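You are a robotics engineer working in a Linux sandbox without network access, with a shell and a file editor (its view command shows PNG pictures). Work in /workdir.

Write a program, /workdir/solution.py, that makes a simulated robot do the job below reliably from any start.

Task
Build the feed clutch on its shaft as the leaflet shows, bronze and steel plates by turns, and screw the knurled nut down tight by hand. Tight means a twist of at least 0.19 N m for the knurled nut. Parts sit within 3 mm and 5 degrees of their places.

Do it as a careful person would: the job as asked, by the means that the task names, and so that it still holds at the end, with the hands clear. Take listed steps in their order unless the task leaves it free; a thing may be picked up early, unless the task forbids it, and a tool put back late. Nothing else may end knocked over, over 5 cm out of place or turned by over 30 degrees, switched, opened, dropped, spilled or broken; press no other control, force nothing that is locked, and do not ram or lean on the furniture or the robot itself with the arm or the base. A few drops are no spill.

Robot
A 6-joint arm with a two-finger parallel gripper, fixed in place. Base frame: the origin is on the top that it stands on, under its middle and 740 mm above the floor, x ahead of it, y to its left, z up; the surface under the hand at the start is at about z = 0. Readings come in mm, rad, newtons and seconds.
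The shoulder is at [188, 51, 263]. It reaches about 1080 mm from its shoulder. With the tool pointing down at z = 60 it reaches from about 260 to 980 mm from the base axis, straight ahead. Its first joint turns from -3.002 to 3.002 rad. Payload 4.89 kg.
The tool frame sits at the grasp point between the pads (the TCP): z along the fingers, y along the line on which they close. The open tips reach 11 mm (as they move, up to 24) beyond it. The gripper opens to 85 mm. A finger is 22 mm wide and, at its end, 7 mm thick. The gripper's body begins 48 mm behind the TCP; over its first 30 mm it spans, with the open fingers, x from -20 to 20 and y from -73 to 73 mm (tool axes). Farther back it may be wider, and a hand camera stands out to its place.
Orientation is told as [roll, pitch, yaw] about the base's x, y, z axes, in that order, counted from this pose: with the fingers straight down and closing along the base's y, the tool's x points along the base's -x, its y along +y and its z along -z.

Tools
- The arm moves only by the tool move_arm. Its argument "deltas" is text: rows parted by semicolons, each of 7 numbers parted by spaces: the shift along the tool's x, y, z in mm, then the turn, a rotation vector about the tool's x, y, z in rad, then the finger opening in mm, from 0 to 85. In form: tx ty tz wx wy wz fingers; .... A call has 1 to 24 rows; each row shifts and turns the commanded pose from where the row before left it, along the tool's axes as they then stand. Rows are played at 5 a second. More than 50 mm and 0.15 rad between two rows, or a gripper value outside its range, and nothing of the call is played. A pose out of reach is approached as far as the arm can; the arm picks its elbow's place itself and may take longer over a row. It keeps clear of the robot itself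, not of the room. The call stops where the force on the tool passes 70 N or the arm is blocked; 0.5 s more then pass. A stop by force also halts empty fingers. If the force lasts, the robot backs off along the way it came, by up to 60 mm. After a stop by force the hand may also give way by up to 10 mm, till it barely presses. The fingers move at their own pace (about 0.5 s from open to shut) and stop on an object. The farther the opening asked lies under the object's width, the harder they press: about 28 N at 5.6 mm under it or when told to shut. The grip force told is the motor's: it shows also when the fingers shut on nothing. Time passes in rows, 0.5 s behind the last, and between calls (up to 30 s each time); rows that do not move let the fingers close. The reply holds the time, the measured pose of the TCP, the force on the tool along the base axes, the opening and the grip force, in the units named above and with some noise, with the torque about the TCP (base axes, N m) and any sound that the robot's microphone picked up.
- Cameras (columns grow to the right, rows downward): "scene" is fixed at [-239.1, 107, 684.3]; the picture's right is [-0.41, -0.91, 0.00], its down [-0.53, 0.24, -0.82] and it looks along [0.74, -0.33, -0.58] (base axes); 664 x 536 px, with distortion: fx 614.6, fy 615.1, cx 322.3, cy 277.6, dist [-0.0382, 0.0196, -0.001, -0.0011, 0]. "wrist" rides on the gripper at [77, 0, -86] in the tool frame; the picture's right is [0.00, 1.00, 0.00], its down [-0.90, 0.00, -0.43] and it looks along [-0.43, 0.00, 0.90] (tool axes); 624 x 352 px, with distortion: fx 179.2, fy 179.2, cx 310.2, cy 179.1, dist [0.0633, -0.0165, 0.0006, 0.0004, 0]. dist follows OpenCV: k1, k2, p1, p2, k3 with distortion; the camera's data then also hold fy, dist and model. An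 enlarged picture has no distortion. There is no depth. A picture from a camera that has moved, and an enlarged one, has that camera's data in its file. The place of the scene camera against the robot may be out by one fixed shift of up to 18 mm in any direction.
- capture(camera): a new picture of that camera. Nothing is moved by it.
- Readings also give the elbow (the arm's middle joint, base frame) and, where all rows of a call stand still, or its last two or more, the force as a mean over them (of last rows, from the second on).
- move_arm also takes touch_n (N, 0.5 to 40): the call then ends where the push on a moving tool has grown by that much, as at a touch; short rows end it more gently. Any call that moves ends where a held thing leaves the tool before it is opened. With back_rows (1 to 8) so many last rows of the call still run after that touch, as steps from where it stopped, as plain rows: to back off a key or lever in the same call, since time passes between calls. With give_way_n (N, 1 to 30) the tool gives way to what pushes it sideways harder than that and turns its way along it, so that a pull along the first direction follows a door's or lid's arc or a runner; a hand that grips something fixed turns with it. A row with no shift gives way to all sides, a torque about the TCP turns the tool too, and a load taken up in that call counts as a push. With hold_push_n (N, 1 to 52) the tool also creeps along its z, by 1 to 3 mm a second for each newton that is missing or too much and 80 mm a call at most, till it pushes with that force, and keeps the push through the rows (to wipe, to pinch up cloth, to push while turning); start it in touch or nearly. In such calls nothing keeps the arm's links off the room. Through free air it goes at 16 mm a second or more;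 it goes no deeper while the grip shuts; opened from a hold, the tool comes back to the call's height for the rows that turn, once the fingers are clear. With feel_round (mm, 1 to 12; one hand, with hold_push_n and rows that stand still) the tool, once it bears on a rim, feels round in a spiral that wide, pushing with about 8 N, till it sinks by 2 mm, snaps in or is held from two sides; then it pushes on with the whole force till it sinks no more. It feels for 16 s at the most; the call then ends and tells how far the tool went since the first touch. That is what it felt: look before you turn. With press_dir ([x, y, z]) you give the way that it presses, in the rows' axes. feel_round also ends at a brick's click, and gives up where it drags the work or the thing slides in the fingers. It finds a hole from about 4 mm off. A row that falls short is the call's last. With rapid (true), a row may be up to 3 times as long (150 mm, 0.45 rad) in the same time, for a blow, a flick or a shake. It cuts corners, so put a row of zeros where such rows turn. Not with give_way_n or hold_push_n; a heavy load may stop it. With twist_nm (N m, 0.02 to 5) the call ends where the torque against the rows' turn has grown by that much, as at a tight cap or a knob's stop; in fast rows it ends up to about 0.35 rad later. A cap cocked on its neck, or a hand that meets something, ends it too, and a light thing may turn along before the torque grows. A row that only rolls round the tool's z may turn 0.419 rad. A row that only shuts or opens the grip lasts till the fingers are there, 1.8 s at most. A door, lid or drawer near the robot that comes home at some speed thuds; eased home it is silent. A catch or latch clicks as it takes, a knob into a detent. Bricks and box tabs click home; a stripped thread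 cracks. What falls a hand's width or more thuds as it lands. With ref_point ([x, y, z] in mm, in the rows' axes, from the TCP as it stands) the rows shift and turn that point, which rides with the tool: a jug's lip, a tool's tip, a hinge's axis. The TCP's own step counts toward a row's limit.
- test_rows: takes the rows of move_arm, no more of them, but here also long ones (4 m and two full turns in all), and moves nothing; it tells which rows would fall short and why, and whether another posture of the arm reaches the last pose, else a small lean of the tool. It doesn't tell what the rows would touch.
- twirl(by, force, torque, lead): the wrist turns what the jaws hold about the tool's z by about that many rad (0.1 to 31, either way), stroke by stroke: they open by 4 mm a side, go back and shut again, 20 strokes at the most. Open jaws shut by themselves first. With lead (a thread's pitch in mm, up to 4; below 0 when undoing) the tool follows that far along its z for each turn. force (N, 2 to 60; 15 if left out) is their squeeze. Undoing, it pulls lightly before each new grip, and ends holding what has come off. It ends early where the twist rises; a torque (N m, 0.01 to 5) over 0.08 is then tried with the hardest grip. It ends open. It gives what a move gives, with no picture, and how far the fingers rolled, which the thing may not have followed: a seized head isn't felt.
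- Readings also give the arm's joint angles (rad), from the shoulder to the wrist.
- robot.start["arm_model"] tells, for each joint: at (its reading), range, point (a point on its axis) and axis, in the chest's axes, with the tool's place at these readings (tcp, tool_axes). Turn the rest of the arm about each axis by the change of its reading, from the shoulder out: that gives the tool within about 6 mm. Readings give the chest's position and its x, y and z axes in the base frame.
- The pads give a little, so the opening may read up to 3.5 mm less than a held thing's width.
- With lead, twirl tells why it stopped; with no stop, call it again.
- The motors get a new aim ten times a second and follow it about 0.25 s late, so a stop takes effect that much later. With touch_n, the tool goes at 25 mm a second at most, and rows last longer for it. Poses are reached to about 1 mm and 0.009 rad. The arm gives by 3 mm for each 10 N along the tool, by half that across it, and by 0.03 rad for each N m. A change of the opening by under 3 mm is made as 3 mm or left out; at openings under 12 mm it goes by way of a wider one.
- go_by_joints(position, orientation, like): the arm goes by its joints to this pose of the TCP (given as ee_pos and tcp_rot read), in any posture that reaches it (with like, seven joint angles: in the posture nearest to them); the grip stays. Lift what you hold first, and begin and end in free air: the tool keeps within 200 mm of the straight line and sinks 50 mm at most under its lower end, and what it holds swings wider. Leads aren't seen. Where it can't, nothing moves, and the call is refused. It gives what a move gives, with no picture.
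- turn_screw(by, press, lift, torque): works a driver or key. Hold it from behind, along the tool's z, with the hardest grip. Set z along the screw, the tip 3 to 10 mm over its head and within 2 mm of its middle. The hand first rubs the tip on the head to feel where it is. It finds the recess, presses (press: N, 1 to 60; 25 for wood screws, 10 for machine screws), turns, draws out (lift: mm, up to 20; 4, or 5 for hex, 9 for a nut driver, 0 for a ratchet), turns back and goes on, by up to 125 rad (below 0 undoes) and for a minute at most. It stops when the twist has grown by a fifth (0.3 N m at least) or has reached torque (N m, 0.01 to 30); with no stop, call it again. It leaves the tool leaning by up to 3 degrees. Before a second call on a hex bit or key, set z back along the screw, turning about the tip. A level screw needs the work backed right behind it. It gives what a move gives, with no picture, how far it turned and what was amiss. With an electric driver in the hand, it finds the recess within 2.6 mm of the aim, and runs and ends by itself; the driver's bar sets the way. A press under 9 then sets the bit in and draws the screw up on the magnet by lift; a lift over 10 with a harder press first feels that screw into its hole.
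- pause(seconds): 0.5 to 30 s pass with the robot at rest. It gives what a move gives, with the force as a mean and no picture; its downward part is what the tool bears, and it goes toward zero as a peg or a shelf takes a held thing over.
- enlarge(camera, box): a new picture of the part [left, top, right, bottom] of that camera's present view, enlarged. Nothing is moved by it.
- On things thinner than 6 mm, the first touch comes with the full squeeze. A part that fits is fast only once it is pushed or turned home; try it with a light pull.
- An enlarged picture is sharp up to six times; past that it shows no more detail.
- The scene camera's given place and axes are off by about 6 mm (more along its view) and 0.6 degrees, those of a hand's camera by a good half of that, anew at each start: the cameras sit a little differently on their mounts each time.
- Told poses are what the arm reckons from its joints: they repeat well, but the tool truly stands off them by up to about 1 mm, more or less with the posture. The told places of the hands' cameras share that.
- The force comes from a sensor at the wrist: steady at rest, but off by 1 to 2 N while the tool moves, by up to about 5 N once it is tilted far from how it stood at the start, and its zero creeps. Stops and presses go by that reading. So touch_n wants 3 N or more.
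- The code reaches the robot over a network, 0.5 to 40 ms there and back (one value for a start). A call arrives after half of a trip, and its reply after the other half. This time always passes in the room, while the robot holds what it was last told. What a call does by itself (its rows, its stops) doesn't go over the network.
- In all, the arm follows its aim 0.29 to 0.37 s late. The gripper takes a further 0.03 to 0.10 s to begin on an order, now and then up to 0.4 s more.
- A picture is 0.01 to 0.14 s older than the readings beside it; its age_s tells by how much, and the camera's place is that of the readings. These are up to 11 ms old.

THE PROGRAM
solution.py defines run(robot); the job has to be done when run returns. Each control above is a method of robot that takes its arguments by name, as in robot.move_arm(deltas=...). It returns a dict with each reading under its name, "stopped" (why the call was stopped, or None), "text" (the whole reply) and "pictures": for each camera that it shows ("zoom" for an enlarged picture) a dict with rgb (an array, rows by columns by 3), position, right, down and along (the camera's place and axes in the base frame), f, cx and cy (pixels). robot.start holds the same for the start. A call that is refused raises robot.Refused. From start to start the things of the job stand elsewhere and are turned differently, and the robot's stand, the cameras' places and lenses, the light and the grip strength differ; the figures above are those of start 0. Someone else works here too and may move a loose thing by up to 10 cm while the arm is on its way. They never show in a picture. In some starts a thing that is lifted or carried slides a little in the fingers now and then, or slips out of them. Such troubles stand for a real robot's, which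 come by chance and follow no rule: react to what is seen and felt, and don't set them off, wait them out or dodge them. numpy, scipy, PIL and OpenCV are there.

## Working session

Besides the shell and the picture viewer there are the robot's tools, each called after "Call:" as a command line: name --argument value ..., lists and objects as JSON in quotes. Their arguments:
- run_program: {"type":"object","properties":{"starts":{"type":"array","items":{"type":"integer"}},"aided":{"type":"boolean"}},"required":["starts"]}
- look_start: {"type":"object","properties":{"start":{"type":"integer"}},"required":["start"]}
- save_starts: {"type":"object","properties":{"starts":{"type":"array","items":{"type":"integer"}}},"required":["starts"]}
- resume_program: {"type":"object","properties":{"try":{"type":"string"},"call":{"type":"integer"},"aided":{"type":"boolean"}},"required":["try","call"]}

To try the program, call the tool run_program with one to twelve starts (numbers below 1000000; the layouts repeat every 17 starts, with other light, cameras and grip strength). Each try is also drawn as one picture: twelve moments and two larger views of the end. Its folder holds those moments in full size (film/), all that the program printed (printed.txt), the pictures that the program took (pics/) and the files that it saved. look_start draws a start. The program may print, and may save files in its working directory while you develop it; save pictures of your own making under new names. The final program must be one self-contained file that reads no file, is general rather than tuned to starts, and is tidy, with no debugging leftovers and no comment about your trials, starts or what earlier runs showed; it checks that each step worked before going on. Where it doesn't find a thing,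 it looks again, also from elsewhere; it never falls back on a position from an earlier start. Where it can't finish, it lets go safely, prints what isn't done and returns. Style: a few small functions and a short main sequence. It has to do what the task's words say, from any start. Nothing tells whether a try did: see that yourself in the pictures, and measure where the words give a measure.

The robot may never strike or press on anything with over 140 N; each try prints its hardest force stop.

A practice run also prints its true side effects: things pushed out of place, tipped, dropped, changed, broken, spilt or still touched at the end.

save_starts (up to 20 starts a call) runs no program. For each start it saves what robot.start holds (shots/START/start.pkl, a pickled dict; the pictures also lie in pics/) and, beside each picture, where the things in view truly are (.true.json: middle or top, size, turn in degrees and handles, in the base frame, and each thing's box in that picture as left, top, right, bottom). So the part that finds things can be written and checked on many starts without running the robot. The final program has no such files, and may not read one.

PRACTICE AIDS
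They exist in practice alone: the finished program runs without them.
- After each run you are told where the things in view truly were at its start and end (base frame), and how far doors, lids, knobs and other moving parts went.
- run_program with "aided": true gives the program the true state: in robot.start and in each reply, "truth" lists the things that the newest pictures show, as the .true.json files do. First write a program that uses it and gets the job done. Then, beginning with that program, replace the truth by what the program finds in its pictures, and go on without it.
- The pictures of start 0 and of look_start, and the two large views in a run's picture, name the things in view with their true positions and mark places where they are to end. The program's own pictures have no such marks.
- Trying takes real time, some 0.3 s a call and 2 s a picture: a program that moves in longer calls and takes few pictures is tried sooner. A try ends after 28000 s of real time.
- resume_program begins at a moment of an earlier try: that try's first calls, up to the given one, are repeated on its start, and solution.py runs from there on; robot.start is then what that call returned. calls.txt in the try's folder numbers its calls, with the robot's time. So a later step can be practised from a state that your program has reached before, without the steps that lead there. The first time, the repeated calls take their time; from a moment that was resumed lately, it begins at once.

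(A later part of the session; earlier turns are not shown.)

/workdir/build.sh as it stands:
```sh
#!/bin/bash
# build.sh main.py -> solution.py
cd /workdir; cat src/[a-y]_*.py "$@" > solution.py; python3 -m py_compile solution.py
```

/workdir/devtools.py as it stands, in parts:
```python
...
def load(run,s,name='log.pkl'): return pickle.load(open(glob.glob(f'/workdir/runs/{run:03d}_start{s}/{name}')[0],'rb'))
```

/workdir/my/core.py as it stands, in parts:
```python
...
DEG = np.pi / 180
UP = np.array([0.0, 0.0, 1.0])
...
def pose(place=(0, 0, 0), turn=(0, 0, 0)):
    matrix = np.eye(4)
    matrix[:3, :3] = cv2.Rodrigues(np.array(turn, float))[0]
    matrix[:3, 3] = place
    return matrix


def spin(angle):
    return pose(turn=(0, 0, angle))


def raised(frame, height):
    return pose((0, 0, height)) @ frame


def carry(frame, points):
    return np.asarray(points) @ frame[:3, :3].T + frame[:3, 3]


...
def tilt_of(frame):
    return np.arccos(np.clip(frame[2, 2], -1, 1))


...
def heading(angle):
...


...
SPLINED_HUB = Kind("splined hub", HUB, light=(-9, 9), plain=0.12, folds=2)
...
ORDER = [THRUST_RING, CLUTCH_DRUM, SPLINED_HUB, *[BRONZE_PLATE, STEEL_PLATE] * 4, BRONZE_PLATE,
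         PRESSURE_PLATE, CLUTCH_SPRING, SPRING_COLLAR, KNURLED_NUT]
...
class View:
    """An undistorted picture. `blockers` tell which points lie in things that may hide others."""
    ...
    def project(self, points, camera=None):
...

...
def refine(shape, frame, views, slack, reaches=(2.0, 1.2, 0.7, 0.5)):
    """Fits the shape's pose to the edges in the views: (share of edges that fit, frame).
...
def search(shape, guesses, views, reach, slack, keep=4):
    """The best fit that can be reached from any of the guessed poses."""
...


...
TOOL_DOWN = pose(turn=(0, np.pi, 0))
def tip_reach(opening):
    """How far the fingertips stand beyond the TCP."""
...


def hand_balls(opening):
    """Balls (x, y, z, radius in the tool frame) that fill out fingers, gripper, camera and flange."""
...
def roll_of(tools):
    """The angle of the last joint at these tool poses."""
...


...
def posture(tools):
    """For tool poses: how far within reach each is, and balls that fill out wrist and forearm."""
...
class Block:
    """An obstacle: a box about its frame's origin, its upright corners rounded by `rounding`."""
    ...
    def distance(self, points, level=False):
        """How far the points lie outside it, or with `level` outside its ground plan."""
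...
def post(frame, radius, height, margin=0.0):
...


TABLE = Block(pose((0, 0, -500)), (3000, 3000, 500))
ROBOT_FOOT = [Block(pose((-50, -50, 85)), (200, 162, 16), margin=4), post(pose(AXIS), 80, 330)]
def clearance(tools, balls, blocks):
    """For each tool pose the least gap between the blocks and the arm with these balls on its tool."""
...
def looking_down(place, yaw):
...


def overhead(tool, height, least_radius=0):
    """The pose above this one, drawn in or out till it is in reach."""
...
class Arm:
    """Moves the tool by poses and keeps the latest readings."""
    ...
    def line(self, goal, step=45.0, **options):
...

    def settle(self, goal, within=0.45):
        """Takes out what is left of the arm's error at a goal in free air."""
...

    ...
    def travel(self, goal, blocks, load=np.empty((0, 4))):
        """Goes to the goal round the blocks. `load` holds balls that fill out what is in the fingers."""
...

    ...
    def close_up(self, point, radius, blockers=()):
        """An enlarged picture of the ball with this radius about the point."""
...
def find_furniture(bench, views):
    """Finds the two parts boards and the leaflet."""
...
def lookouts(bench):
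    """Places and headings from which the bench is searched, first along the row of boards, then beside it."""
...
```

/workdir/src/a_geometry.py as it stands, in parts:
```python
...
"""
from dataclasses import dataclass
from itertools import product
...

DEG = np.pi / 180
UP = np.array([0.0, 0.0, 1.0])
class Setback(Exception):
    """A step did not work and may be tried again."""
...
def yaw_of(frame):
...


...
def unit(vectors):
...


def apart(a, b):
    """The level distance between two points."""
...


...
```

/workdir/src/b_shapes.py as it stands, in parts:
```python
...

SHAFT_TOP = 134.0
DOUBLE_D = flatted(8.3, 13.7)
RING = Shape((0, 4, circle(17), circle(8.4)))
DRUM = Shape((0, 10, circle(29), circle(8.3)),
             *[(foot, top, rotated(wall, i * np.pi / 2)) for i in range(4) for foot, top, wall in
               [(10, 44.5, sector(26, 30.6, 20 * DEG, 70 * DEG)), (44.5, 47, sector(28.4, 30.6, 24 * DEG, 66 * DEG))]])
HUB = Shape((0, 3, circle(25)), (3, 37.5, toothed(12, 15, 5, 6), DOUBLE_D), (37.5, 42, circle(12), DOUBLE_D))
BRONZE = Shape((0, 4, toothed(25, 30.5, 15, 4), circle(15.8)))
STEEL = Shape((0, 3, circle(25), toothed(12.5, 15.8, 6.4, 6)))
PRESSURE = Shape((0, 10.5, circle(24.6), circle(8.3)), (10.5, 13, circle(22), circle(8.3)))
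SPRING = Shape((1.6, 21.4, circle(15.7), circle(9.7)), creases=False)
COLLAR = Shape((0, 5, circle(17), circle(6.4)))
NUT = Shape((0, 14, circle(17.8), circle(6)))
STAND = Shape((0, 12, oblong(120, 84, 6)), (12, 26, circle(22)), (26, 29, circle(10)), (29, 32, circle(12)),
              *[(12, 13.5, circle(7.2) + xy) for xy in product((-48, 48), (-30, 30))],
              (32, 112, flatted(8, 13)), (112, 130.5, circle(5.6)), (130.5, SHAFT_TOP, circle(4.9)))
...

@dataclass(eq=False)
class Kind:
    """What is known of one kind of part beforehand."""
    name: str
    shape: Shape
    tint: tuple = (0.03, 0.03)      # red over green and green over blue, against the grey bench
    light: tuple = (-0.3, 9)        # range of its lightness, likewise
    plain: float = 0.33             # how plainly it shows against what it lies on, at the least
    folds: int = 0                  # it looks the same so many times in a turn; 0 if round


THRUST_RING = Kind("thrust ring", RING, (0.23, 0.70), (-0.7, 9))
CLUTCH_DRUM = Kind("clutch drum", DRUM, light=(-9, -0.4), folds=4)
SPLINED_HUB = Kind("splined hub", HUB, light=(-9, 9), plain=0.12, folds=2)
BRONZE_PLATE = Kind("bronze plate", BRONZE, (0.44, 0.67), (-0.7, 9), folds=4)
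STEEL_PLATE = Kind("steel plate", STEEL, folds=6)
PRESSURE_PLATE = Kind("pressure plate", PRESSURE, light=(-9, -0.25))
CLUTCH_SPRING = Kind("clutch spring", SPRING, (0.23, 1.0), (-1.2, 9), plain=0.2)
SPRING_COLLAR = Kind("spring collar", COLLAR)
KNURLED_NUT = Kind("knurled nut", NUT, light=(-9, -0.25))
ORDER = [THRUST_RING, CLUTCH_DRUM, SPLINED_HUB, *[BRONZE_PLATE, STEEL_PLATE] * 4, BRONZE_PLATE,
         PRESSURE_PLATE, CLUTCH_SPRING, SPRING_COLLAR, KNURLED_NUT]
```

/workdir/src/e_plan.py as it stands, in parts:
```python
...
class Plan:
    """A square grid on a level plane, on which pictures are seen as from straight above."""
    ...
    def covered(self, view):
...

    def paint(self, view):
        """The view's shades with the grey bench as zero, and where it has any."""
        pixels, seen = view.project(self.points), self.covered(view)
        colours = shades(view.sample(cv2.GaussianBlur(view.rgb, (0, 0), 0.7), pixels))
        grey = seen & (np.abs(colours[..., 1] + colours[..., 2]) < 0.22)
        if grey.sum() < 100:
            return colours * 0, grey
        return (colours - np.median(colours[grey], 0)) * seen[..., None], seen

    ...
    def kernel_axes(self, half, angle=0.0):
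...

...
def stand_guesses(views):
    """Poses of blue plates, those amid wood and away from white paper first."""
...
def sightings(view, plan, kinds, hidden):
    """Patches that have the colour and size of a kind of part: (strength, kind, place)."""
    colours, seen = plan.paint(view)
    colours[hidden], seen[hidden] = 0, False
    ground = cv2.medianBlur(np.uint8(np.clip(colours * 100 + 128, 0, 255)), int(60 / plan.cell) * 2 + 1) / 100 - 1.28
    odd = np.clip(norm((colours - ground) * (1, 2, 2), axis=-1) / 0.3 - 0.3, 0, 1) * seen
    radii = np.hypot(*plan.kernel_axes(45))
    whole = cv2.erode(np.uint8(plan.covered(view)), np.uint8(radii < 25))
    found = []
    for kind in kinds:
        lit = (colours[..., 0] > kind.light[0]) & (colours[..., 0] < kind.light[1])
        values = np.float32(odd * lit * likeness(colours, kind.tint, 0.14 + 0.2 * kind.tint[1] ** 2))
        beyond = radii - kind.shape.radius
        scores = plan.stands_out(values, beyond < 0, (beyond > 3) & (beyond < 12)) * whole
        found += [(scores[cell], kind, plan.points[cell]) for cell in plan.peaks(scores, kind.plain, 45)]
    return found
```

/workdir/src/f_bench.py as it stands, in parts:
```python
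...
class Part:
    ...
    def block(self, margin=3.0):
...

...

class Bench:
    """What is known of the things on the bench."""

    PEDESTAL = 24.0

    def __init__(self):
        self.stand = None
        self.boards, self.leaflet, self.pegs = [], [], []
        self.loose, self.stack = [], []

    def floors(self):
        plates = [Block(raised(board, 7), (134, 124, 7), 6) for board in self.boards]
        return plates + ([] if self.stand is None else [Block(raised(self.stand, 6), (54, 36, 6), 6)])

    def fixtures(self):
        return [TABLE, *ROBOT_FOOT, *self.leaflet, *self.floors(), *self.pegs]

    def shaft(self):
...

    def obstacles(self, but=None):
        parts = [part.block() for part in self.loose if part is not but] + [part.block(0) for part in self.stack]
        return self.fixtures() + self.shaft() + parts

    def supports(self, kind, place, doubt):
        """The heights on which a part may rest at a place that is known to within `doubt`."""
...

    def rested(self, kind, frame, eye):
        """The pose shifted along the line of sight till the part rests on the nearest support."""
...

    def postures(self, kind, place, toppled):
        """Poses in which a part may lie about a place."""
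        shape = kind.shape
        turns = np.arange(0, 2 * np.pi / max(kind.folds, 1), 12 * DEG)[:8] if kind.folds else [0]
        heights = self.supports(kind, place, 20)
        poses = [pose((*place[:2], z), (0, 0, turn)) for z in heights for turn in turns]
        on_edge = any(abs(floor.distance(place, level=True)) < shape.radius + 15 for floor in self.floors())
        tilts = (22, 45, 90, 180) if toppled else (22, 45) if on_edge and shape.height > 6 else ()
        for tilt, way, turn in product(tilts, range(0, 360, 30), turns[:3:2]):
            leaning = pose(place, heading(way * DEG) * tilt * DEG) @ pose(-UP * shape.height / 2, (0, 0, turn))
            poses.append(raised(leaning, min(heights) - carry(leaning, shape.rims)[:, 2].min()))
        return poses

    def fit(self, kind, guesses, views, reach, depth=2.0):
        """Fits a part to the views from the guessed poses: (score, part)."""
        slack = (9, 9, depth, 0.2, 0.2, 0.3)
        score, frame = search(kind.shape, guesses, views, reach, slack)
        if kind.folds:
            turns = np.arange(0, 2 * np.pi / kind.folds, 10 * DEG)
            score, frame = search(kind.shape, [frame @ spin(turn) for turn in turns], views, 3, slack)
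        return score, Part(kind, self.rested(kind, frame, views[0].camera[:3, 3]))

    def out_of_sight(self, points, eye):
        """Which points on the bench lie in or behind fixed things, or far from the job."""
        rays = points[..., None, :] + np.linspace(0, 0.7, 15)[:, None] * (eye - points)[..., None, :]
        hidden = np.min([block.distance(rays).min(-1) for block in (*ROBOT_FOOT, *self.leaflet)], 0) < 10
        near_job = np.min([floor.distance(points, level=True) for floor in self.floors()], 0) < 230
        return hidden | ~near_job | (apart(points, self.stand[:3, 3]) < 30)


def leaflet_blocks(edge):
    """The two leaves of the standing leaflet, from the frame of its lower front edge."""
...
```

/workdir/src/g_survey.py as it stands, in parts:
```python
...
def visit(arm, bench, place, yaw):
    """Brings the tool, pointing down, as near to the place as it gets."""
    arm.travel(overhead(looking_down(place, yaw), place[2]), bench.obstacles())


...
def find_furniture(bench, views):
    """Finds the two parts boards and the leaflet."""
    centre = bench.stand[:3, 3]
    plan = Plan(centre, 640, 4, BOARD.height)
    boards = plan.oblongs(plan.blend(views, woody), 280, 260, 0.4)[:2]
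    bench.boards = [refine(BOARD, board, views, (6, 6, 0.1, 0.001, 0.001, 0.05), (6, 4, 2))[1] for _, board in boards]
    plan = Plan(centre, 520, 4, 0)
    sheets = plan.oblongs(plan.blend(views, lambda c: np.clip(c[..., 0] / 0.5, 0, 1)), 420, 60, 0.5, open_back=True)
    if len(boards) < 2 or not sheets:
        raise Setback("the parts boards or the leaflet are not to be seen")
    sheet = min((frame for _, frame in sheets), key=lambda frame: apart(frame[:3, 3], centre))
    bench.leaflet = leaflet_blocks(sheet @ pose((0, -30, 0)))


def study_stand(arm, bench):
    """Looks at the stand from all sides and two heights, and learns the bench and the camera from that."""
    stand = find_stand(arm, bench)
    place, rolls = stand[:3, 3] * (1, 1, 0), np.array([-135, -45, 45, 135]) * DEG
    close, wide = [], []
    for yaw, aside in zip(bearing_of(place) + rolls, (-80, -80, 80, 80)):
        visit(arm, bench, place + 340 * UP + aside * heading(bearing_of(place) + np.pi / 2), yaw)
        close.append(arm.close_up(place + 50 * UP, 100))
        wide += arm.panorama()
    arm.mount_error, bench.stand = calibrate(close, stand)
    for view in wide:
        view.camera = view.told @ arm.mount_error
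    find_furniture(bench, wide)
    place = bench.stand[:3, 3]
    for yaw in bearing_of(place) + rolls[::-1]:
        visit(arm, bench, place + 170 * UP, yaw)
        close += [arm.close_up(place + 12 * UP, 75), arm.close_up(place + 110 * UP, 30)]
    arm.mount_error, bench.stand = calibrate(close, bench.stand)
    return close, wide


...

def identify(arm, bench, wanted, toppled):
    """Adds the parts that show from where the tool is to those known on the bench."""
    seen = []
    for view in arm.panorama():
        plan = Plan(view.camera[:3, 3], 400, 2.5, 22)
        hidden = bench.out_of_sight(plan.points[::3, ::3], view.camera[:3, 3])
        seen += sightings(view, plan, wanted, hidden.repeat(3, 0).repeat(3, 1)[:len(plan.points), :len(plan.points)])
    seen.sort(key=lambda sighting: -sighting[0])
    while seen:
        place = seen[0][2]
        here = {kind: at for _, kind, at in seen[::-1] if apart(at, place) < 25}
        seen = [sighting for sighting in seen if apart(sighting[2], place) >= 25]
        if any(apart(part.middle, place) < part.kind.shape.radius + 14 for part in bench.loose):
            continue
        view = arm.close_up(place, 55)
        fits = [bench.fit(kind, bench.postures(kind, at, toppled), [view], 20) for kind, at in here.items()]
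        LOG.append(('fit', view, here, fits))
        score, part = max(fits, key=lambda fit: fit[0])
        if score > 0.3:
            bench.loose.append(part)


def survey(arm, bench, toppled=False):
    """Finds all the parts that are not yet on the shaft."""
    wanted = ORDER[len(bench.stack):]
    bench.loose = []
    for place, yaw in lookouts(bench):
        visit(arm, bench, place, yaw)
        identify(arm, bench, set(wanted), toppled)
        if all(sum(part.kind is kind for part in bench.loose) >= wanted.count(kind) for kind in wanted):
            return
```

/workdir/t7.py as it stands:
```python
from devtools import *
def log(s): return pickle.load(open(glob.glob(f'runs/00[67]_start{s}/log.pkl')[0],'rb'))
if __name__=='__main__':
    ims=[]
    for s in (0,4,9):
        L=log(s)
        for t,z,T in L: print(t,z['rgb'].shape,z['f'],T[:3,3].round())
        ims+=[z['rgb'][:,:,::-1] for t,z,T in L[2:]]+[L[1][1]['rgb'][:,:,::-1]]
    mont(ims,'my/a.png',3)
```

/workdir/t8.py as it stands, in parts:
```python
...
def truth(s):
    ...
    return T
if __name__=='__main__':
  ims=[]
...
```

View /workdir/my/a.png

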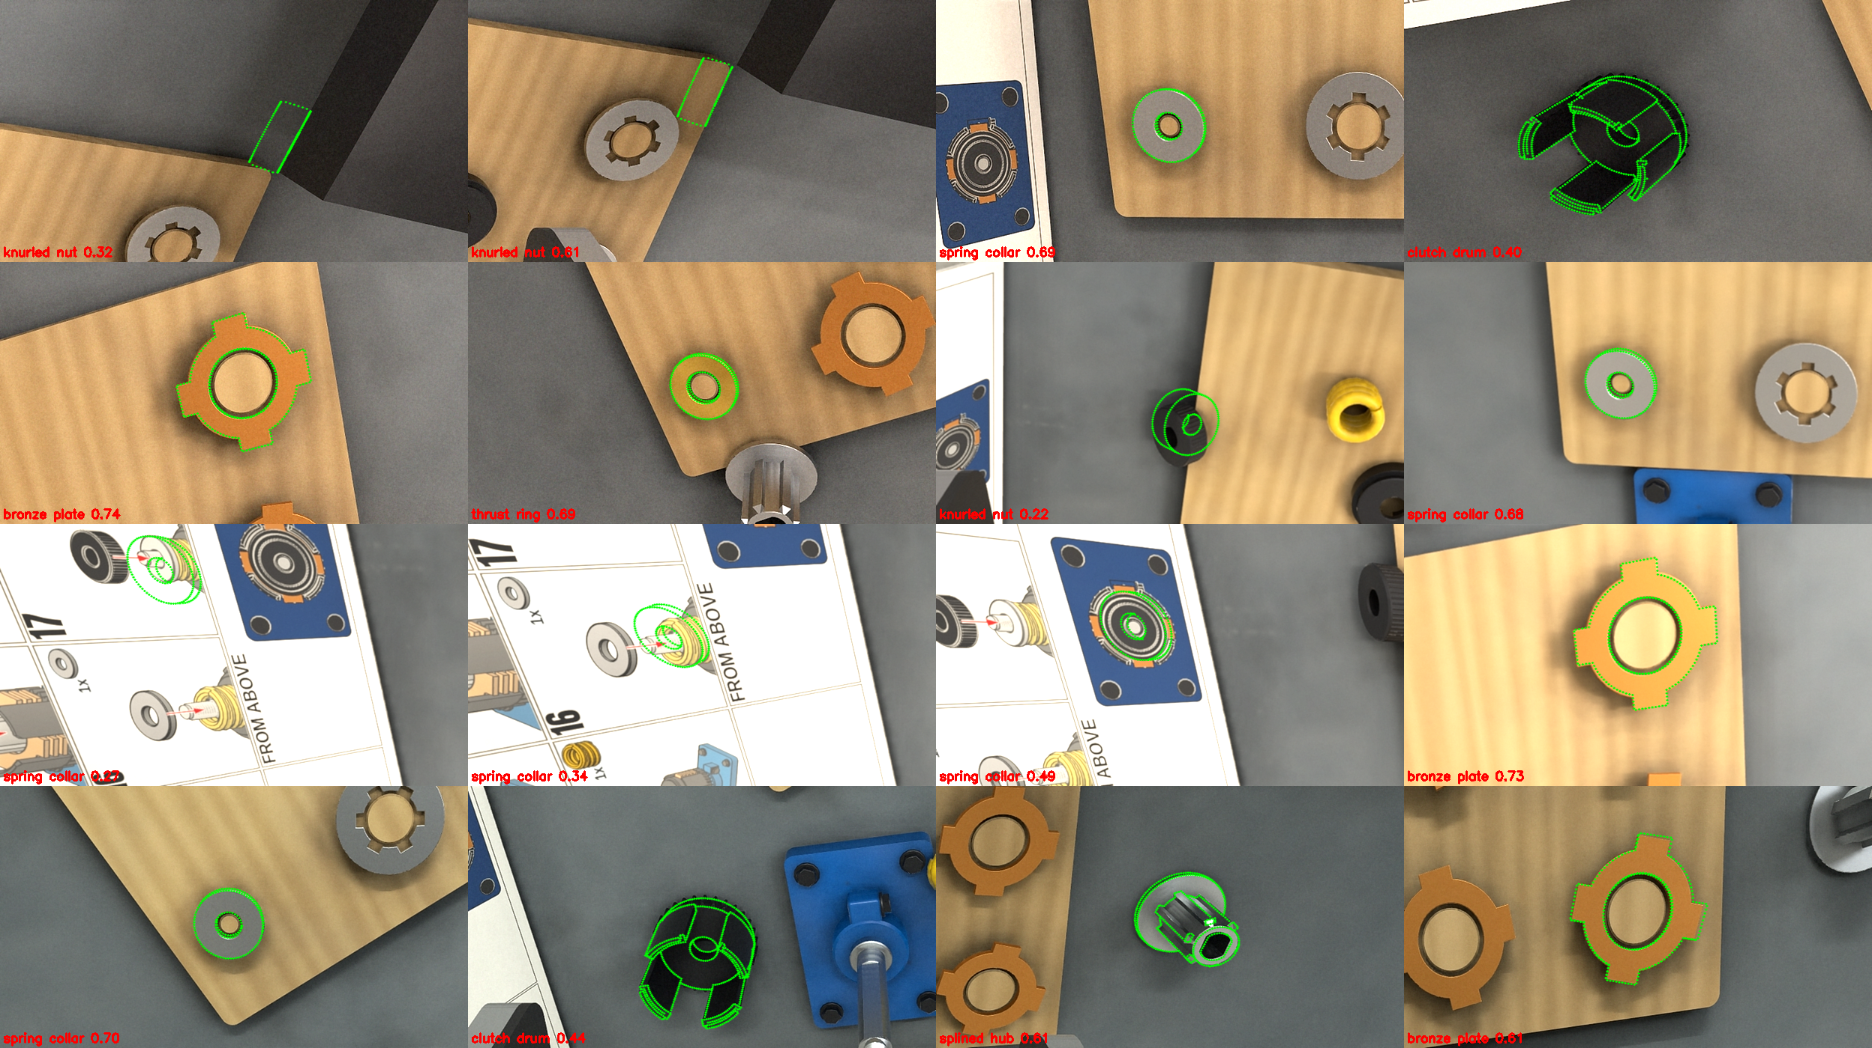

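```bash
cd /workdir && python3 - <<'E'
p='src/f_bench.py'; s=open(p).read()
a=s.index('    def postures('); b=s.index('    def out_of_sight')
s=s[:a]+'''    def postures(self, kind, place, toppled):
        """Poses in which a part may lie about a place: the flat ones and the leaning ones."""
        shape = kind.shape
        turns = np.arange(0, 2 * np.pi / kind.folds, 12 * DEG)[:8] if kind.folds else [0]
        heights = self.supports(kind, place, 20)
        flat, leaning = [[pose((*place[:2], z), (0, 0, turn)) for turn in turns] for z in heights], []
        on_edge = any(abs(floor.distance(place, level=True)) < shape.radius + 15 for floor in self.floors())
        tilts = (15, 40, 65, 90, 180) if toppled else (22, 45) if on_edge and shape.height > 6 else ()
        for tilt, way, turn in product(tilts, range(0, 360, 30), turns[:3:2]):
            frame = pose(place, heading(way * DEG) * tilt * DEG) @ pose(-UP * shape.height / 2, (0, 0, turn))
            leaning.append(raised(frame, min(heights) - carry(frame, shape.rims)[:, 2].min()))
        return flat, leaning

    def locate(self, kind, place, views, toppled=False):
        """Fits a part of this kind to the views near a place: (score, part)."""
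        flat, leaning = self.postures(kind, place, toppled)
        fits = [fit_part(kind, guesses, views, 20, (9, 9, 0.02, 1e-4, 1e-4, 0.3), keep=2) for guesses in flat]
        if leaning:
            score, frame = fit_part(kind, leaning, views, 20, (9, 9, 3, 0.2, 0.2, 0.3), keep=5)
            if tilt_of(frame) > 8 * DEG and (toppled or tilt_of(frame) < 62 * DEG):
                fits.append((score - 0.04, self.rested(kind, frame, views[0].camera[:3, 3])))
        score, frame = max(fits, key=lambda fit: fit[0])
        return score, Part(kind, frame)

'''+s[b:]
s=s.replace("np.linspace(0, 0.7, 15)","np.linspace(0, 0.7, 30)")
s=s.replace('''class Bench:''','''def fit_part(kind, guesses, views, reach, slack, keep=4):
    """Fits a part to the views from guessed poses, trying all its turns: (score, frame)."""
    score, frame = search(kind.shape, guesses, views, reach, slack, keep)
    if kind.folds and score > 0.2:
        turns = np.arange(0, 2 * np.pi / kind.folds, 10 * DEG)
        score, frame = search(kind.shape, [frame @ spin(turn) for turn in turns], views, 3, slack, keep=3)
    return score, frame


class Bench:''')
open(p,'w').write(s)
p='src/e_plan.py'; s=open(p).read()
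s=s.replace('''    radii = np.hypot(*plan.kernel_axes(45))
''','''    light = np.float32(colours[..., 0])
    mottled = np.clip(np.abs(light - cv2.GaussianBlur(light, (0, 0), 4 / plan.cell)) / 0.08 - 0.3, 0, 1)
    mottled *= cv2.erode(np.uint8(seen & (np.abs(colours[..., 1] + colours[..., 2]) < 0.3)), np.ones((3, 3)))
    radii = np.hypot(*plan.kernel_axes(45))
''')
s=s.replace('''        beyond = radii''','''        if kind is SPLINED_HUB:
            values = np.float32(mottled)
        beyond = radii''')
open(p,'w').write(s)
E
cat > t11.py <<'E'
from devtools import *
from t7 import log
from t8 import truth
KINDS=list(dict.fromkeys(ORDER))
def kind_of(name): return [k for k in KINDS if k.name.split()[-1] in name and k.name.split()[0] in name][0]
if __name__=='__main__':
  res={k:[] for k in KINDS};fa={k:[] for k in KINDS}
  for s in range(17):
    T=[(kind_of(u['name']),np.array(u['centre'])) for u in truth(s) if 'board' not in u['name']]
    S=[];V=[View(z) for _,z,_ in log(s)[2:]]
    bench=Bench();bench.stand=stand_guesses(V)[0];find_furniture(bench,V)
    for v in V[2:]:
        plan=Plan(v.camera[:3,3],400,2.5,22)
        hidden=bench.out_of_sight(plan.points[::3,::3],v.camera[:3,3])
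        S+=sightings(v,plan,KINDS,hidden.repeat(3,0).repeat(3,1)[:len(plan.points),:len(plan.points)])
    for k,c in T:
        m=[(a,norm((p-c)[:2])) for a,kk,p in S if kk is k and norm((p-c)[:2])<25]
        if m:res[k].append(max(m))
        else: print('miss',s,k.name,c,end='; ')
    for a,k,p in S:
        if not any(kk is k and norm((p-c)[:2])<25 for kk,c in T): fa[k].append((a,any(norm((p-c)[:2])<kk.shape.radius+14 for kk,c in T),s,*p[:2]))
  print()
  for k in KINDS:
    r=np.array(res[k]);f=np.array(fa[k]+[(0,0,0,0,0),(0,1,0,0,0)]);print('%-15s'%k.name,np.sort(r[:,0])[[0,1,2,8,-1]],'err %.0f'%r[:,1].max(),'other',f[:,1].sum(),np.percentile(f[f[:,1]>0,0],[50,100]),'false',(1-f[:,1]).sum(),np.percentile(f[f[:,1]==0,0],[50,90,100]))
E
time python3 t11.py
cat > t16.py <<'E'
from devtools import *
L=load(12,4);b=Bench();b.stand=L['stand'];b.boards=L['boards'];b.leaflet=[Block(f,h,margin=m) for f,h,m in zip(L['leaflet'],[(211,158,4),(211,140,4)],(2,10))]
print(L['leaflet'][0])
for pl,yaw in list(lookouts(b))[:4]:
    g=overhead(looking_down(pl,yaw),pl[2]);print(pl,g[:3,3],roll_of(g[None]),posture(g[None])[0],clearance(g[None],hand_balls(85),b.obstacles()))
E
python3 t16.py
```

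```text
miss 0 clutch drum [ 945. -409.   24.]; miss 1 splined hub [ 989. -435.   21.]; miss 2 clutch drum [ 948. -397.   24.]; miss 2 knurled nut [ 306. -528.    7.]; miss 4 clutch drum [ 884. -484.   24.]; miss 4 clutch spring [ 120. -227.   12.]; miss 4 knurled nut [ 238. -475.    7.]; miss 10 splined hub [ 996. -342.   21.]; miss 11 splined hub [ 963. -320.   21.]; miss 14 splined hub [ 846. -426.   21.]; miss 15 thrust ring [116. 545.  26.]; miss 15 bronze plate [-12. 418.  26.]; miss 15 bronze plate [ 52. 481.  26.]; 
thrust ring     [0.68 0.69 0.69 0.71 0.75] err 9 other 1 [0. 0.] false 1 [0. 0. 0.]
clutch drum     [0.54 0.56 0.57 0.65 0.74] err 21 other 41.0 [0.43 0.51] false 32.0 [0.4  0.52 0.73]
splined hub     [0.26 0.31 0.34 0.57 0.63] err 19 other 192.0 [0.28 0.69] false 264.0 [0.21 0.3  0.44]
bronze plate    [0.54 0.55 0.55 0.56 0.63] err 10 other 1 [0. 0.] false 1 [0. 0. 0.]
steel plate     [0.36 0.5  0.51 0.57 0.71] err 10 other 27.0 [0.38 0.49] false 2.0 [0.17 0.31 0.34]
pressure plate  [0.63 0.68 0.69 0.74 0.81] err 8 other 57.0 [0.46 0.82] false 58.0 [0.43 0.51 0.65]
clutch spring   [0.47 0.5  0.51 0.56 0.68] err 12 other 17.0 [0.44 0.48] false 1.0 [0. 0. 0.]
spring collar   [0.76 0.76 0.77 0.79 0.82] err 11 other 6.0 [0.41 0.48] false 33.0 [0.37 0.43 0.49]
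knurled nut     [0.52 0.55 0.57 0.65 0.82] err 12 other 74.0 [0.41 0.59] false 79.0 [0.4  0.5  0.58]
[[  -0.45   -0.45    0.77  767.01]
 [   0.89   -0.23    0.39 -671.58]
 [   0.      0.87    0.5   134.83]
 [   0.      0.      0.      1.  ]]
[  84.45 -224.65  330.  ] [  84.45 -224.65  330.  ] [-2.03] [-28.04] [-128.04]
[ 383.87 -243.37  330.  ] [ 383.87 -243.37  330.  ] [-0.92] [95.31] [222.68]
[ 683.28 -262.1   330.  ] [ 683.28 -262.1   330.  ] [-0.54] [170.] [198.78]
[ 982.7  -280.82  330.  ] [ 867.9  -245.88  330.  ] [-0.37] [16.81] [275.11]
real	0m35.033s
user	0m34.904s
sys	0m0.680s
```

```bash
cd /workdir && python3 - <<'E'
p='src/e_plan.py'; s=open(p).read()
s=s.replace('''    def paint(self, view):''','''    def paint(self, view, hidden=np.False_):''').replace("view.project(self.points), self.covered(view)","view.project(self.points), self.covered(view) & ~hidden")
s=s.replace('''        return (colours - np.median(colours[grey], 0)) * seen[..., None], seen''','''        bench = np.r_[np.percentile(colours[grey, 0], 30), np.median(colours[grey, 1:], 0)]
        return (colours - bench) * seen[..., None], seen''')
s=s.replace('''    colours, seen = plan.paint(view)
    colours[hidden], seen[hidden] = 0, False
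''','''    colours, seen = plan.paint(view, hidden)
''')
open(p,'w').write(s)

p='src/b_shapes.py'; s=open(p).read()
a=s.index('@dataclass(eq=False)\nclass Kind'); b=s.index('ORDER = ')
s=s[:a]+'''@dataclass(eq=False)
class Kind:
    """What is known of one kind of part beforehand."""
    name: str
    shape: Shape
    rise: float                     # how much higher the next part sits
    width: float                    # between the fingers
    grips: tuple                    # (height of the grip on the part, length of finger beyond it), best first
    lean: float = 1.0               # degrees that the hand may lean while it sets the part on the shaft
    ways: range = range(0, 360, 15)  # directions in which the fingers may close on it
    folds: int = 0                  # it looks the same so many times in a turn; 0 if round
    tint: tuple = (0.03, 0.03)      # red over green and green over blue, against the grey bench
    light: tuple = (-0.3, 9)        # range of its lightness, likewise
    plain: float = 0.4              # how plainly it shows on what it lies on, at the least


THRUST_RING = Kind("thrust ring", RING, 4, 34, ((2, 4), (2, 1.4)), 40, tint=(0.23, 0.70), light=(-0.7, 9))
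CLUTCH_DRUM = Kind("clutch drum", DRUM, 10, 61, ((36, 10), (40, 7)), 40, range(45, 360, 90), 4, light=(-9, -0.35))
SPLINED_HUB = Kind("splined hub", HUB, 3, 30, ((31, 6),), 1, range(0, 360, 30), 2, plain=0.22)
BRONZE_PLATE = Kind("bronze plate", BRONZE, 4, 61, ((2, 4), (2, 1.4)), 25, range(0, 360, 90), 4, (0.44, 0.67), (-0.7, 9))
STEEL_PLATE = Kind("steel plate", STEEL, 3, 50, ((1.5, 2.5), (1.5, 0.9)), folds=6, plain=0.3)
PRESSURE_PLATE = Kind("pressure plate", PRESSURE, 13, 49, ((6, 3),), light=(-9, -0.2), plain=0.45)
CLUTCH_SPRING = Kind("clutch spring", SPRING, 23, 31, ((13, 8), (16, 6), (19, 4)), 40,
                     tint=(0.23, 1.0), light=(-1.2, 9), plain=0.25)
SPRING_COLLAR = Kind("spring collar", COLLAR, 5, 34, ((2.5, 2.5), (2.5, 1.8)), plain=0.45)
KNURLED_NUT = Kind("knurled nut", NUT, 14, 35, ((7, 4.5), (10, 3.5), (11.5, 2)), light=(-9, -0.2))
'''+s[b:]
open(p,'w').write(s)

p='src/g_survey.py'; s=open(p).read()
s=s.replace('''    """Brings the tool, pointing down, as near to the place as it gets."""
    arm.travel(overhead(looking_down(place, yaw), place[2]), bench.obstacles())
''','''    """Brings the open hand, pointing down, as near to the place as there is room for."""
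    shifts = sorted(product(range(-300, 301, 30), range(-300, 301, 30), (0, 70)), key=norm)
    for near in np.array_split(shifts, range(20, len(shifts), 100)):
        tools = np.stack([looking_down(place + shift, yaw) for shift in near])
        free = (clearance(tools, hand_balls(85), bench.obstacles()) > 25) & (posture(tools)[0] > 8)
        if free.any():
            arm.opening = 85.0
            return arm.travel(tools[free.argmax()], bench.obstacles())
    raise Setback("a place to look from is out of reach")
''')
s=s.replace('''        fits = [bench.fit(kind, bench.postures(kind, at, toppled), [view], 20) for kind, at in here.items()]
        LOG.append(('fit', view, here, fits))
''','''        fits = [bench.locate(kind, at, [view], toppled) for kind, at in here.items()]
        trace('fit', view, here=here, fits=fits)
''')
s=s.replace('''def identify(arm, bench, wanted, toppled):''','''def identify(arm, bench, toppled):''').replace("sightings(view, plan, wanted,","sightings(view, plan, set(bench.missing()),")
s=s.replace('''        if any(apart(part.middle, place) < part.kind.shape.radius + 14 for part in bench.loose):
''','''        if here.keys().isdisjoint(bench.missing()) or any(apart(part.middle, place) < part.kind.shape.radius + 14
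                                                          for part in bench.loose):
''')
s=s.replace('''    wanted = ORDER[len(bench.stack):]
''','').replace("identify(arm, bench, set(wanted), toppled)","identify(arm, bench, toppled)").replace("if all(sum(part.kind is kind for part in bench.loose) >= wanted.count(kind) for kind in wanted):","if not bench.missing():")
s=s.replace("    return close, wide\n","").replace("    find_furniture(bench, wide)\n","    for view in wide:\n        trace('wide', view)\n    find_furniture(bench, wide)\n")
s=s.replace('''    if len(boards) < 2 or not sheets:
        raise Setback("the parts boards or the leaflet are not to be seen")
    sheet = min((frame for _, frame in sheets), key=lambda frame: apart(frame[:3, 3], centre))
    bench.leaflet = leaflet_blocks(sheet @ pose((0, -30, 0)))
''','''    sheets = [frame for _, frame in sheets if apart(frame[:3, 3], centre) < 400]
    if len(boards) < 2 or not sheets:
        raise Setback("the parts boards or the leaflet are not to be seen")
    bench.leaflet = leaflet_blocks(sheets[0] @ pose((0, -30, 0)))
''')
open(p,'w').write(s)
p='src/f_bench.py'; s=open(p).read()
s=s.replace('''    def floors(self):''','''    def missing(self):
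        """The parts that are neither on the shaft nor known to lie anywhere."""
        return Counter(ORDER[len(self.stack):]) - Counter(part.kind for part in self.loose)

    def seat(self):
        """Where the next part belongs."""
        return raised(self.stand, SHAFT_SEAT + sum(part.kind.rise for part in self.stack))

    def floors(self):''').replace('''        return [TABLE, *ROBOT_FOOT, *self.leaflet, *self.floors(), *self.pegs]''','''        return [*ROBOT_FOOT, *self.leaflet, *self.pegs]''').replace('''        return self.fixtures() + self.shaft() + parts
''','''        return self.fixtures() + self.shaft() + parts + ([TABLE, *self.floors()] if floors else [])
''').replace("def obstacles(self, but=None):","def obstacles(self, but=None, floors=True):")
open(p,'w').write(s)
p='src/a_geometry.py'; s=open(p).read()
s=s.replace("from dataclasses","from collections import Counter\nfrom dataclasses").replace("DEG = np.pi","cv2.setNumThreads(1)\n\nDEG = np.pi")
open(p,'w').write(s)
p='src/b_shapes.py'; s=open(p).read()
s=s.replace("SHAFT_TOP = 134.0","SHAFT_SEAT, SHAFT_TOP = 32.0, 134.0")
open(p,'w').write(s)
E
cat > src/h_handling.py <<'E'


# ------------------------------------------------------------ handling parts

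SPARE_OPENING = 12.0
HOVER = 45.0


def backed(tools, distance):
    return tools @ pose((0, 0, -distance))


def grasp_pose(kind, way, lean, grip):
    """The tool's pose in the part's frame. A positive lean brings the camera over the part."""
    height, beyond = grip
    turned = pose(height * UP, (0, 0, way * DEG)) @ pose(turn=(0, lean * DEG, 0))
    return backed(turned @ TOOL_DOWN, tip_reach(kind.width) - beyond)


def plan_grasp(arm, bench, part):
    """The tool's pose, in the part's frame, for the grasp that has room and leans least."""
    kind, best = part.kind, (-np.inf, None)
    things, floors = bench.obstacles(but=part, floors=False), [TABLE, *bench.floors()]
    wide, shut = hand_balls(kind.width + SPARE_OPENING), hand_balls(kind.width)
    for lean in sorted(range(-32, 73, 8), key=abs):
        awkward = 0.08 * abs(lean) + 3 * (abs(lean) > kind.lean)
        if 6 - awkward < best[0]:
            break
        choices = [(rank, grasp_pose(kind, way, lean, grip)) for rank, grip in enumerate(kind.grips) for way in kind.ways]
        ranks, grasps = map(np.array, zip(*choices))
        tools = part.frame @ grasps
        room = np.min([clearance(backed(tools, back), wide, things) for back in (0, 20, HOVER)], 0)
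        above = np.minimum(clearance(tools, wide, floors), clearance(tools, shut, floors))
        rolled = np.abs(roll_of(tools) - roll_of(arm.aim[None]))
        merit = np.minimum(room, 6) - awkward - ranks - 0.2 * rolled - 0.2 * np.abs(roll_of(tools))
        merit[(room < 0) | (above < 0.3)] = -np.inf
        best = max(best, (merit.max(), grasps[merit.argmax()]), key=lambda choice: choice[0])
    if best[1] is None:
        raise Setback(f"there is no room to take hold of the {kind.name}")
    return best[1]


def look_at(arm, bench, part):
    others = [other.hides for other in bench.loose + bench.stack
              if other is not part and apart(other.middle, part.middle) < 110]
    return arm.close_up(part.middle, part.kind.shape.radius + part.kind.shape.height / 3 + 16, others)


def pick_up(arm, bench, part):
    """Looks at the part from two places, takes it and lifts it. Returns its pose in the tool frame."""
    kind = part.kind
    x_axis = (part.frame @ plan_grasp(arm, bench, part))[:3, 0]
    visit(arm, bench, part.middle + 150 * UP, np.arctan2(-x_axis[1], -x_axis[0]))
    views = [look_at(arm, bench, part)]
    score, seen = bench.locate(kind, part.middle, views, toppled=tilt_of(part.frame) > 8 * DEG)
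    trace('far', views[0], score=score, part=seen)
    if score < 0.3:
        raise Setback(f"the {kind.name} is no longer where it was seen")
    part.frame = seen.frame
    arm.travel(backed(part.frame @ plan_grasp(arm, bench, part), HOVER), bench.obstacles())
    views.insert(0, look_at(arm, bench, part))
    eye, flat = views[1].camera[:3, 3], tilt_of(part.frame) < DEG
    deeper = [pose(shift * unit(part.middle - eye)) @ part.frame for shift in (0, -12, 12)]
    slack = (9, 9, 9, *[1e-4 if flat else 0.2] * 2, 0.2)
    score, frame = max((refine(kind.shape, guess, views, slack, (3, 2, 1.2, 0.7, 0.5)) for guess in deeper),
                       key=lambda fit: fit[0])
    trace('near', views[0], score=score, part=Part(kind, frame))
    if score < 0.3:
        raise Setback(f"the {kind.name} has moved")
    part.frame = bench.rested(kind, frame, views[0].camera[:3, 3])
    goal = part.frame @ plan_grasp(arm, bench, part)
    arm.opening = kind.width + SPARE_OPENING
    arm.travel(backed(goal, HOVER - 15), bench.obstacles(but=part))
    if not arm.line(goal, touch_n=6) and norm((arm.tool - goal)[:3, 3]) > 2.5:
        arm.line(backed(goal, HOVER))
        raise Setback(f"the fingers met something on the way to the {kind.name}")
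    arm.grip(0)
    held = inv(arm.tool) @ part.frame
    trace('gripped', None, gap=arm.gap, off=(arm.tool - goal)[:3, 3], force=arm.reply['contact_force'])
    if not -6 < arm.gap - kind.width < 3:
        arm.grip(kind.width + SPARE_OPENING)
        arm.line(backed(goal, HOVER))
        raise Setback(f"the fingers did not close on the {kind.name}")
    bench.loose.remove(part)
    if part.frame[2, 3] == bench.PEDESTAL:
        bench.pegs.append(post(part.frame @ pose(-bench.PEDESTAL * UP), kind.shape.radius - 3, 30))
    if not arm.line(raised(arm.aim, 25), touch_n=15):
        raise Setback(f"the {kind.name} did not come up")
    return Part(kind, held)


def load_of(held):
    """Balls that fill out a held part, in the tool frame."""
    rims = held.kind.shape.rims[::12]
    return np.c_[carry(held.frame, rims), np.full(len(rims), 1.0)]


def measure_held(arm, held):
    """Measures how the part sits in the fingers."""
    kind, expected = held.kind, Part(held.kind, arm.tool @ held.frame)
    view = arm.close_up(expected.middle, kind.shape.radius + kind.shape.height / 4 + 6)
    grip = carry(arm.tool, (0, 0, tip_reach(arm.gap) - 4))
    swung = [pose(grip, arm.tool[:3, 1] * tilt * DEG) @ pose(-grip) @ expected.frame for tilt in (0, -10, 10)]
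    score, frame = fit_part(kind, swung, [view], 8, (4, 4, 4, 0.2, 0.2, 0.2))
    trace('held', view, score=score, part=Part(kind, frame), expected=expected.frame)
    if score < 0.25:
        raise Setback(f"the {kind.name} is not to be seen in the fingers")
    held.frame = inv(arm.tool) @ frame


def placings(bench, held):
    """The poses in which the part fits on its seat."""
    kind, seat = held.kind, bench.seat()
    if kind is BRONZE_PLATE:
        seat = seat @ spin(yaw_of(inv(seat) @ bench.stack[1].frame))
    if kind is STEEL_PLATE:
        seat = seat @ spin(yaw_of(inv(seat) @ bench.stack[2].frame))
    count = kind.folds or 24
    return np.stack([seat @ spin(2 * np.pi * i / count) for i in range(count)])


def at_height(frames, z):
    frames = frames.copy()
    frames[..., 2, 3] = z
    return frames


def release_height(bench, held, placing):
    """How low the hand can bring the part's foot."""
    heights = np.arange(placing[2, 3] + 0.5, SHAFT_TOP + 1, 0.5)
    tools = at_height(np.tile(placing, (len(heights), 1, 1)), heights) @ inv(held.frame)
    blocks = bench.fixtures() + bench.shaft() + [part.block(0) for part in bench.stack if held.kind is not BRONZE_PLATE]
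    blocked = clearance(tools, hand_balls(held.kind.width + 1), blocks) < 0.8
    return heights[blocked].max(initial=heights[0] - 0.5) + 0.5


def mount(arm, bench, held):
    """Threads the held part on the shaft and lets it go as near its seat as the hand gets."""
    kind, options = held.kind, placings(bench, held)
    tools = [at_height(options, z) @ inv(held.frame) for z in (SHAFT_TOP + 12, max(options[0, 2, 3], 70))]
    room = np.minimum(*[clearance(t, hand_balls(85), [TABLE, *bench.fixtures(), *[p.block() for p in bench.loose]])
                        for t in tools])
    rolls = roll_of(tools[0])
    merit = np.minimum(room, 20) - np.abs(rolls - roll_of(arm.aim[None])) - np.abs(rolls) - 9 * (np.abs(rolls) > 2.6)
    arm.travel(tools[0][merit.argmax()], bench.obstacles(), load_of(held))
    measure_held(arm, held)
    now = arm.tool @ held.frame
    placing = min(options, key=lambda option: abs(yaw_of(inv(option) @ now)))
    if not kind.folds:
        placing = placing @ spin(yaw_of(inv(placing) @ now))
    start, end = (at_height(placing, z) @ inv(held.frame) for z in (SHAFT_TOP + 3, release_height(bench, held, placing)))
    arm.line(start)
    arm.settle(start)
    trace('settled', None, off=(arm.tool - start)[:3, 3], end=(end @ held.frame)[2, 3], force=arm.reply['contact_force'])
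    arm.line(end, touch_n=5)
    trace('lowered', None, stop=arm.reply['stopped'], at=(inv(placing) @ arm.tool @ held.frame)[:3, 3],
          z=(arm.tool @ held.frame)[2, 3], force=arm.reply['contact_force'])
    arm.grip(kind.width + 8)
    arm.line(at_height(arm.aim, max(arm.aim[2, 3] + 30, SHAFT_TOP + 20)))
    arm.grip(85)
    part = Part(kind, placing)
    view = arm.close_up(bench.stand[:3, 3] + 85 * UP, 62, [p.hides for p in bench.stack] + [Part(Kind('', STAND, 0, 0, ()), bench.stand).hides])
    fits = [refine(kind.shape, raised(placing, dz), [view], (0.3, 0.3, 9, 1e-3, 1e-3, 0.2)) for dz in range(-9, 90, 3)]
    score, frame = max(fits, key=lambda fit: fit[0])
    trace('seated', view, score=score, part=Part(kind, frame), off=(inv(placing) @ frame)[:3, 3], yaw=yaw_of(inv(placing) @ frame) / DEG)
    part.frame = placing @ spin(yaw_of(inv(placing) @ frame))
    bench.stack.append(part)
E
cat > dev_head.py <<'E'


import pickle, time, traceback
LOG = []
np.set_printoptions(suppress=True, precision=2, linewidth=200)
def slim(v):
    return None if v is None else dict(rgb=v.rgb.astype(np.uint8), told=v.told, camera=v.camera, f=v.focal, c=v.centre, tool=v.tool, gap=v.gap)
def plain(x):
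    if isinstance(x, Part): return (x.kind.name, x.frame.copy())
    if isinstance(x, dict): return {getattr(k, 'name', k): plain(v) for k, v in x.items()}
    if isinstance(x, (list, tuple)): return [plain(v) for v in x]
    return x
STATE = {}
def trace(tag, view, **data):
    LOG.append((tag, slim(view), plain(data), STATE['calls']))
    if tag in ('wide', 'fit'): return
    def show(v):
        if isinstance(v, Part): return '%s %s yaw %.1f tilt %.1f' % (v.kind.name, v.frame[:3, 3].round(1), yaw_of(v.frame) / DEG, tilt_of(v.frame) / DEG)
        if isinstance(v, np.ndarray) and v.shape == (4, 4): return '%s' % v[:3, 3].round(1)
        if isinstance(v, (float, np.floating)): return '%.2f' % v
        return str(v)
    STATE['out'].write('%d %s %s\n' % (STATE['calls'], tag, ' '.join('%s=%s' % (k, show(v)) for k, v in data.items()))); STATE['out'].flush()
def instrument(robot):
    STATE.update(calls=0, out=open('trace.txt', 'w'))
    orig = Arm.picture
    def pic(self, *a):
        v = orig(self, *a); v.tool = self.tool.copy(); v.gap = self.gap; return v
    Arm.picture = pic
    for name in ('move_arm', 'enlarge', 'twirl', 'pause', 'test_rows', 'capture'):
        def wrap(f, name=name):
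            def g(**k):
                r = f(**k); STATE['calls'] += 1
                if name != 'enlarge' and (r.get('stopped') or 'out of reach' in r['text'] or name == 'twirl' or 'sound' in r['text'] or 'hear' in r['text']):
                    extra = [l for l in r['text'].split('\n') if not l.startswith(('t:', 'ee_pos', 'tcp_rot', 'joint', 'elbow', 'chest', 'finger_force'))]
                    STATE['out'].write('%d   ! %s %s\n' % (STATE['calls'], name, ' | '.join(extra)))
                return r
            return g
        setattr(robot, name, wrap(getattr(robot, name)))
def finish():
    pickle.dump(LOG, open('log.pkl', 'wb'))
E
cat > m_try.py <<'E'
def run(robot):
    instrument(robot)
    arm, bench = Arm(robot), Bench()
    try:
        study_stand(arm, bench)
        trace('stand', None, stand=bench.stand, yaw=yaw_of(bench.stand)/DEG, err=arm.mount_error, boards=[b[:2,3] for b in bench.boards])
        survey(arm, bench)
        trace('survey', None, n=len(bench.loose), t=time.process_time())
        for kind in ORDER[:-1]:
            part = min((p for p in bench.loose if p.kind is kind), key=lambda p: apart(p.middle, bench.stand[:3, 3]))
            mount(arm, bench, pick_up(arm, bench, part))
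    except Exception:
        traceback.print_exc()
    finish()
E
./build.sh dev_head.py m_try.py
```

```text
(no output)
```

Call:
run_program --starts '[7]'

```text
start 7: the program ran to its end; ended at 50 s after 68 calls; force stops 0; side effects: none; picture: runs/013_start7/film.png
truly, at the start (base frame, mm): thrust ring middle [964.0, -347.0, 26.0], turned -165.0 degrees; clutch drum middle [602.0, -199.0, 24.0], turned -38.0 degrees; splined hub middle [767.0, -401.0, 35.0], turned -131.0 degrees; lugged bronze plate middle [918.0, -173.0, 26.0], turned 179.0 degrees; splined steel plate middle [391.0, -266.0, 26.0], turned -165.0 degrees; lugged bronze plate middle [829.0, -196.0, 26.0], turned -173.0 degrees; splined steel plate middle [299.0, -263.0, 26.0], turned -131.0 degrees; lugged bronze plate middle [740.0, -220.0, 26.0], turned -165.0 degrees; splined steel plate middle [207.0, -259.0, 26.0], turned -97.0 degrees; lugged bronze plate middle [941.0, -260.0, 26.0], turned -157.0 degrees; splined steel plate middle [387.0, -356.0, 26.0], turned -63.0 degrees; lugged bronze plate middle [852.0, -283.0, 26.0], turned -149.0 degrees; pressure plate middle [286.0, -445.0, 21.0], turned -12.0 degrees; clutch spring middle [426.0, -174.0, 12.0], turned 58.0 degrees; spring collar middle [384.0, -446.0, 27.0], turned 178.0 degrees; knurled nut middle [324.0, -526.0, 7.0], turned 79.0 degrees
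truly, at the end (base frame, mm): thrust ring middle [964.0, -347.0, 26.0], turned -165.0 degrees; clutch drum middle [602.0, -199.0, 24.0], turned -38.0 degrees; splined hub middle [767.0, -401.0, 35.0], turned -131.0 degrees; lugged bronze plate middle [918.0, -173.0, 26.0], turned 179.0 degrees; splined steel plate middle [391.0, -266.0, 26.0], turned -165.0 degrees; lugged bronze plate middle [829.0, -196.0, 26.0], turned -173.0 degrees; splined steel plate middle [299.0, -263.0, 26.0], turned -131.0 degrees; lugged bronze plate middle [740.0, -220.0, 26.0], turned -165.0 degrees; lugged bronze plate middle [941.0, -260.0, 26.0], turned -157.0 degrees; splined steel plate middle [387.0, -356.0, 26.0], turned -63.0 degrees; lugged bronze plate middle [852.0, -283.0, 26.0], turned -149.0 degrees; clutch spring middle [426.0, -174.0, 12.0], turned 58.0 degrees; knurled nut middle [324.0, -526.0, 7.0], turned 79.0 degrees; parts board middle [851.0, -279.0, 14.0], turned -165.0 degrees; leaflet middle [694.0, -580.0, 133.0], turned 180.0 degrees
Traceback (most recent call last):
  File "solution.py", line 1185, in run
    mount(arm, bench, pick_up(arm, bench, part))
                      ~~~~~~~^^^^^^^^^^^^^^^^^^
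  File "solution.py", line 1019, in pick_up
    x_axis = (part.frame @ plan_grasp(arm, bench, part))[:3, 0]
                           ~~~~~~~~~~^^^^^^^^^^^^^^^^^^
  File "solution.py", line 1006, in plan_grasp
    raise Setback(f"there is no room to take hold of the {kind.name}")
<run_path>.Setback: there is no room to take hold of the thrust ring
```

```bash
cd /workdir && cat runs/013_start7/trace.txt | cut -c1-220 | head -70
```

```text
30 stand stand=[ 569.6 -325.3    0. ] yaw=0.09 err=[ 4.9 -3.2 -3.2] boards=[array([ 850.26, -279.37]), array([ 295.78, -348.17])]
68 survey n=16 t=10.91
```

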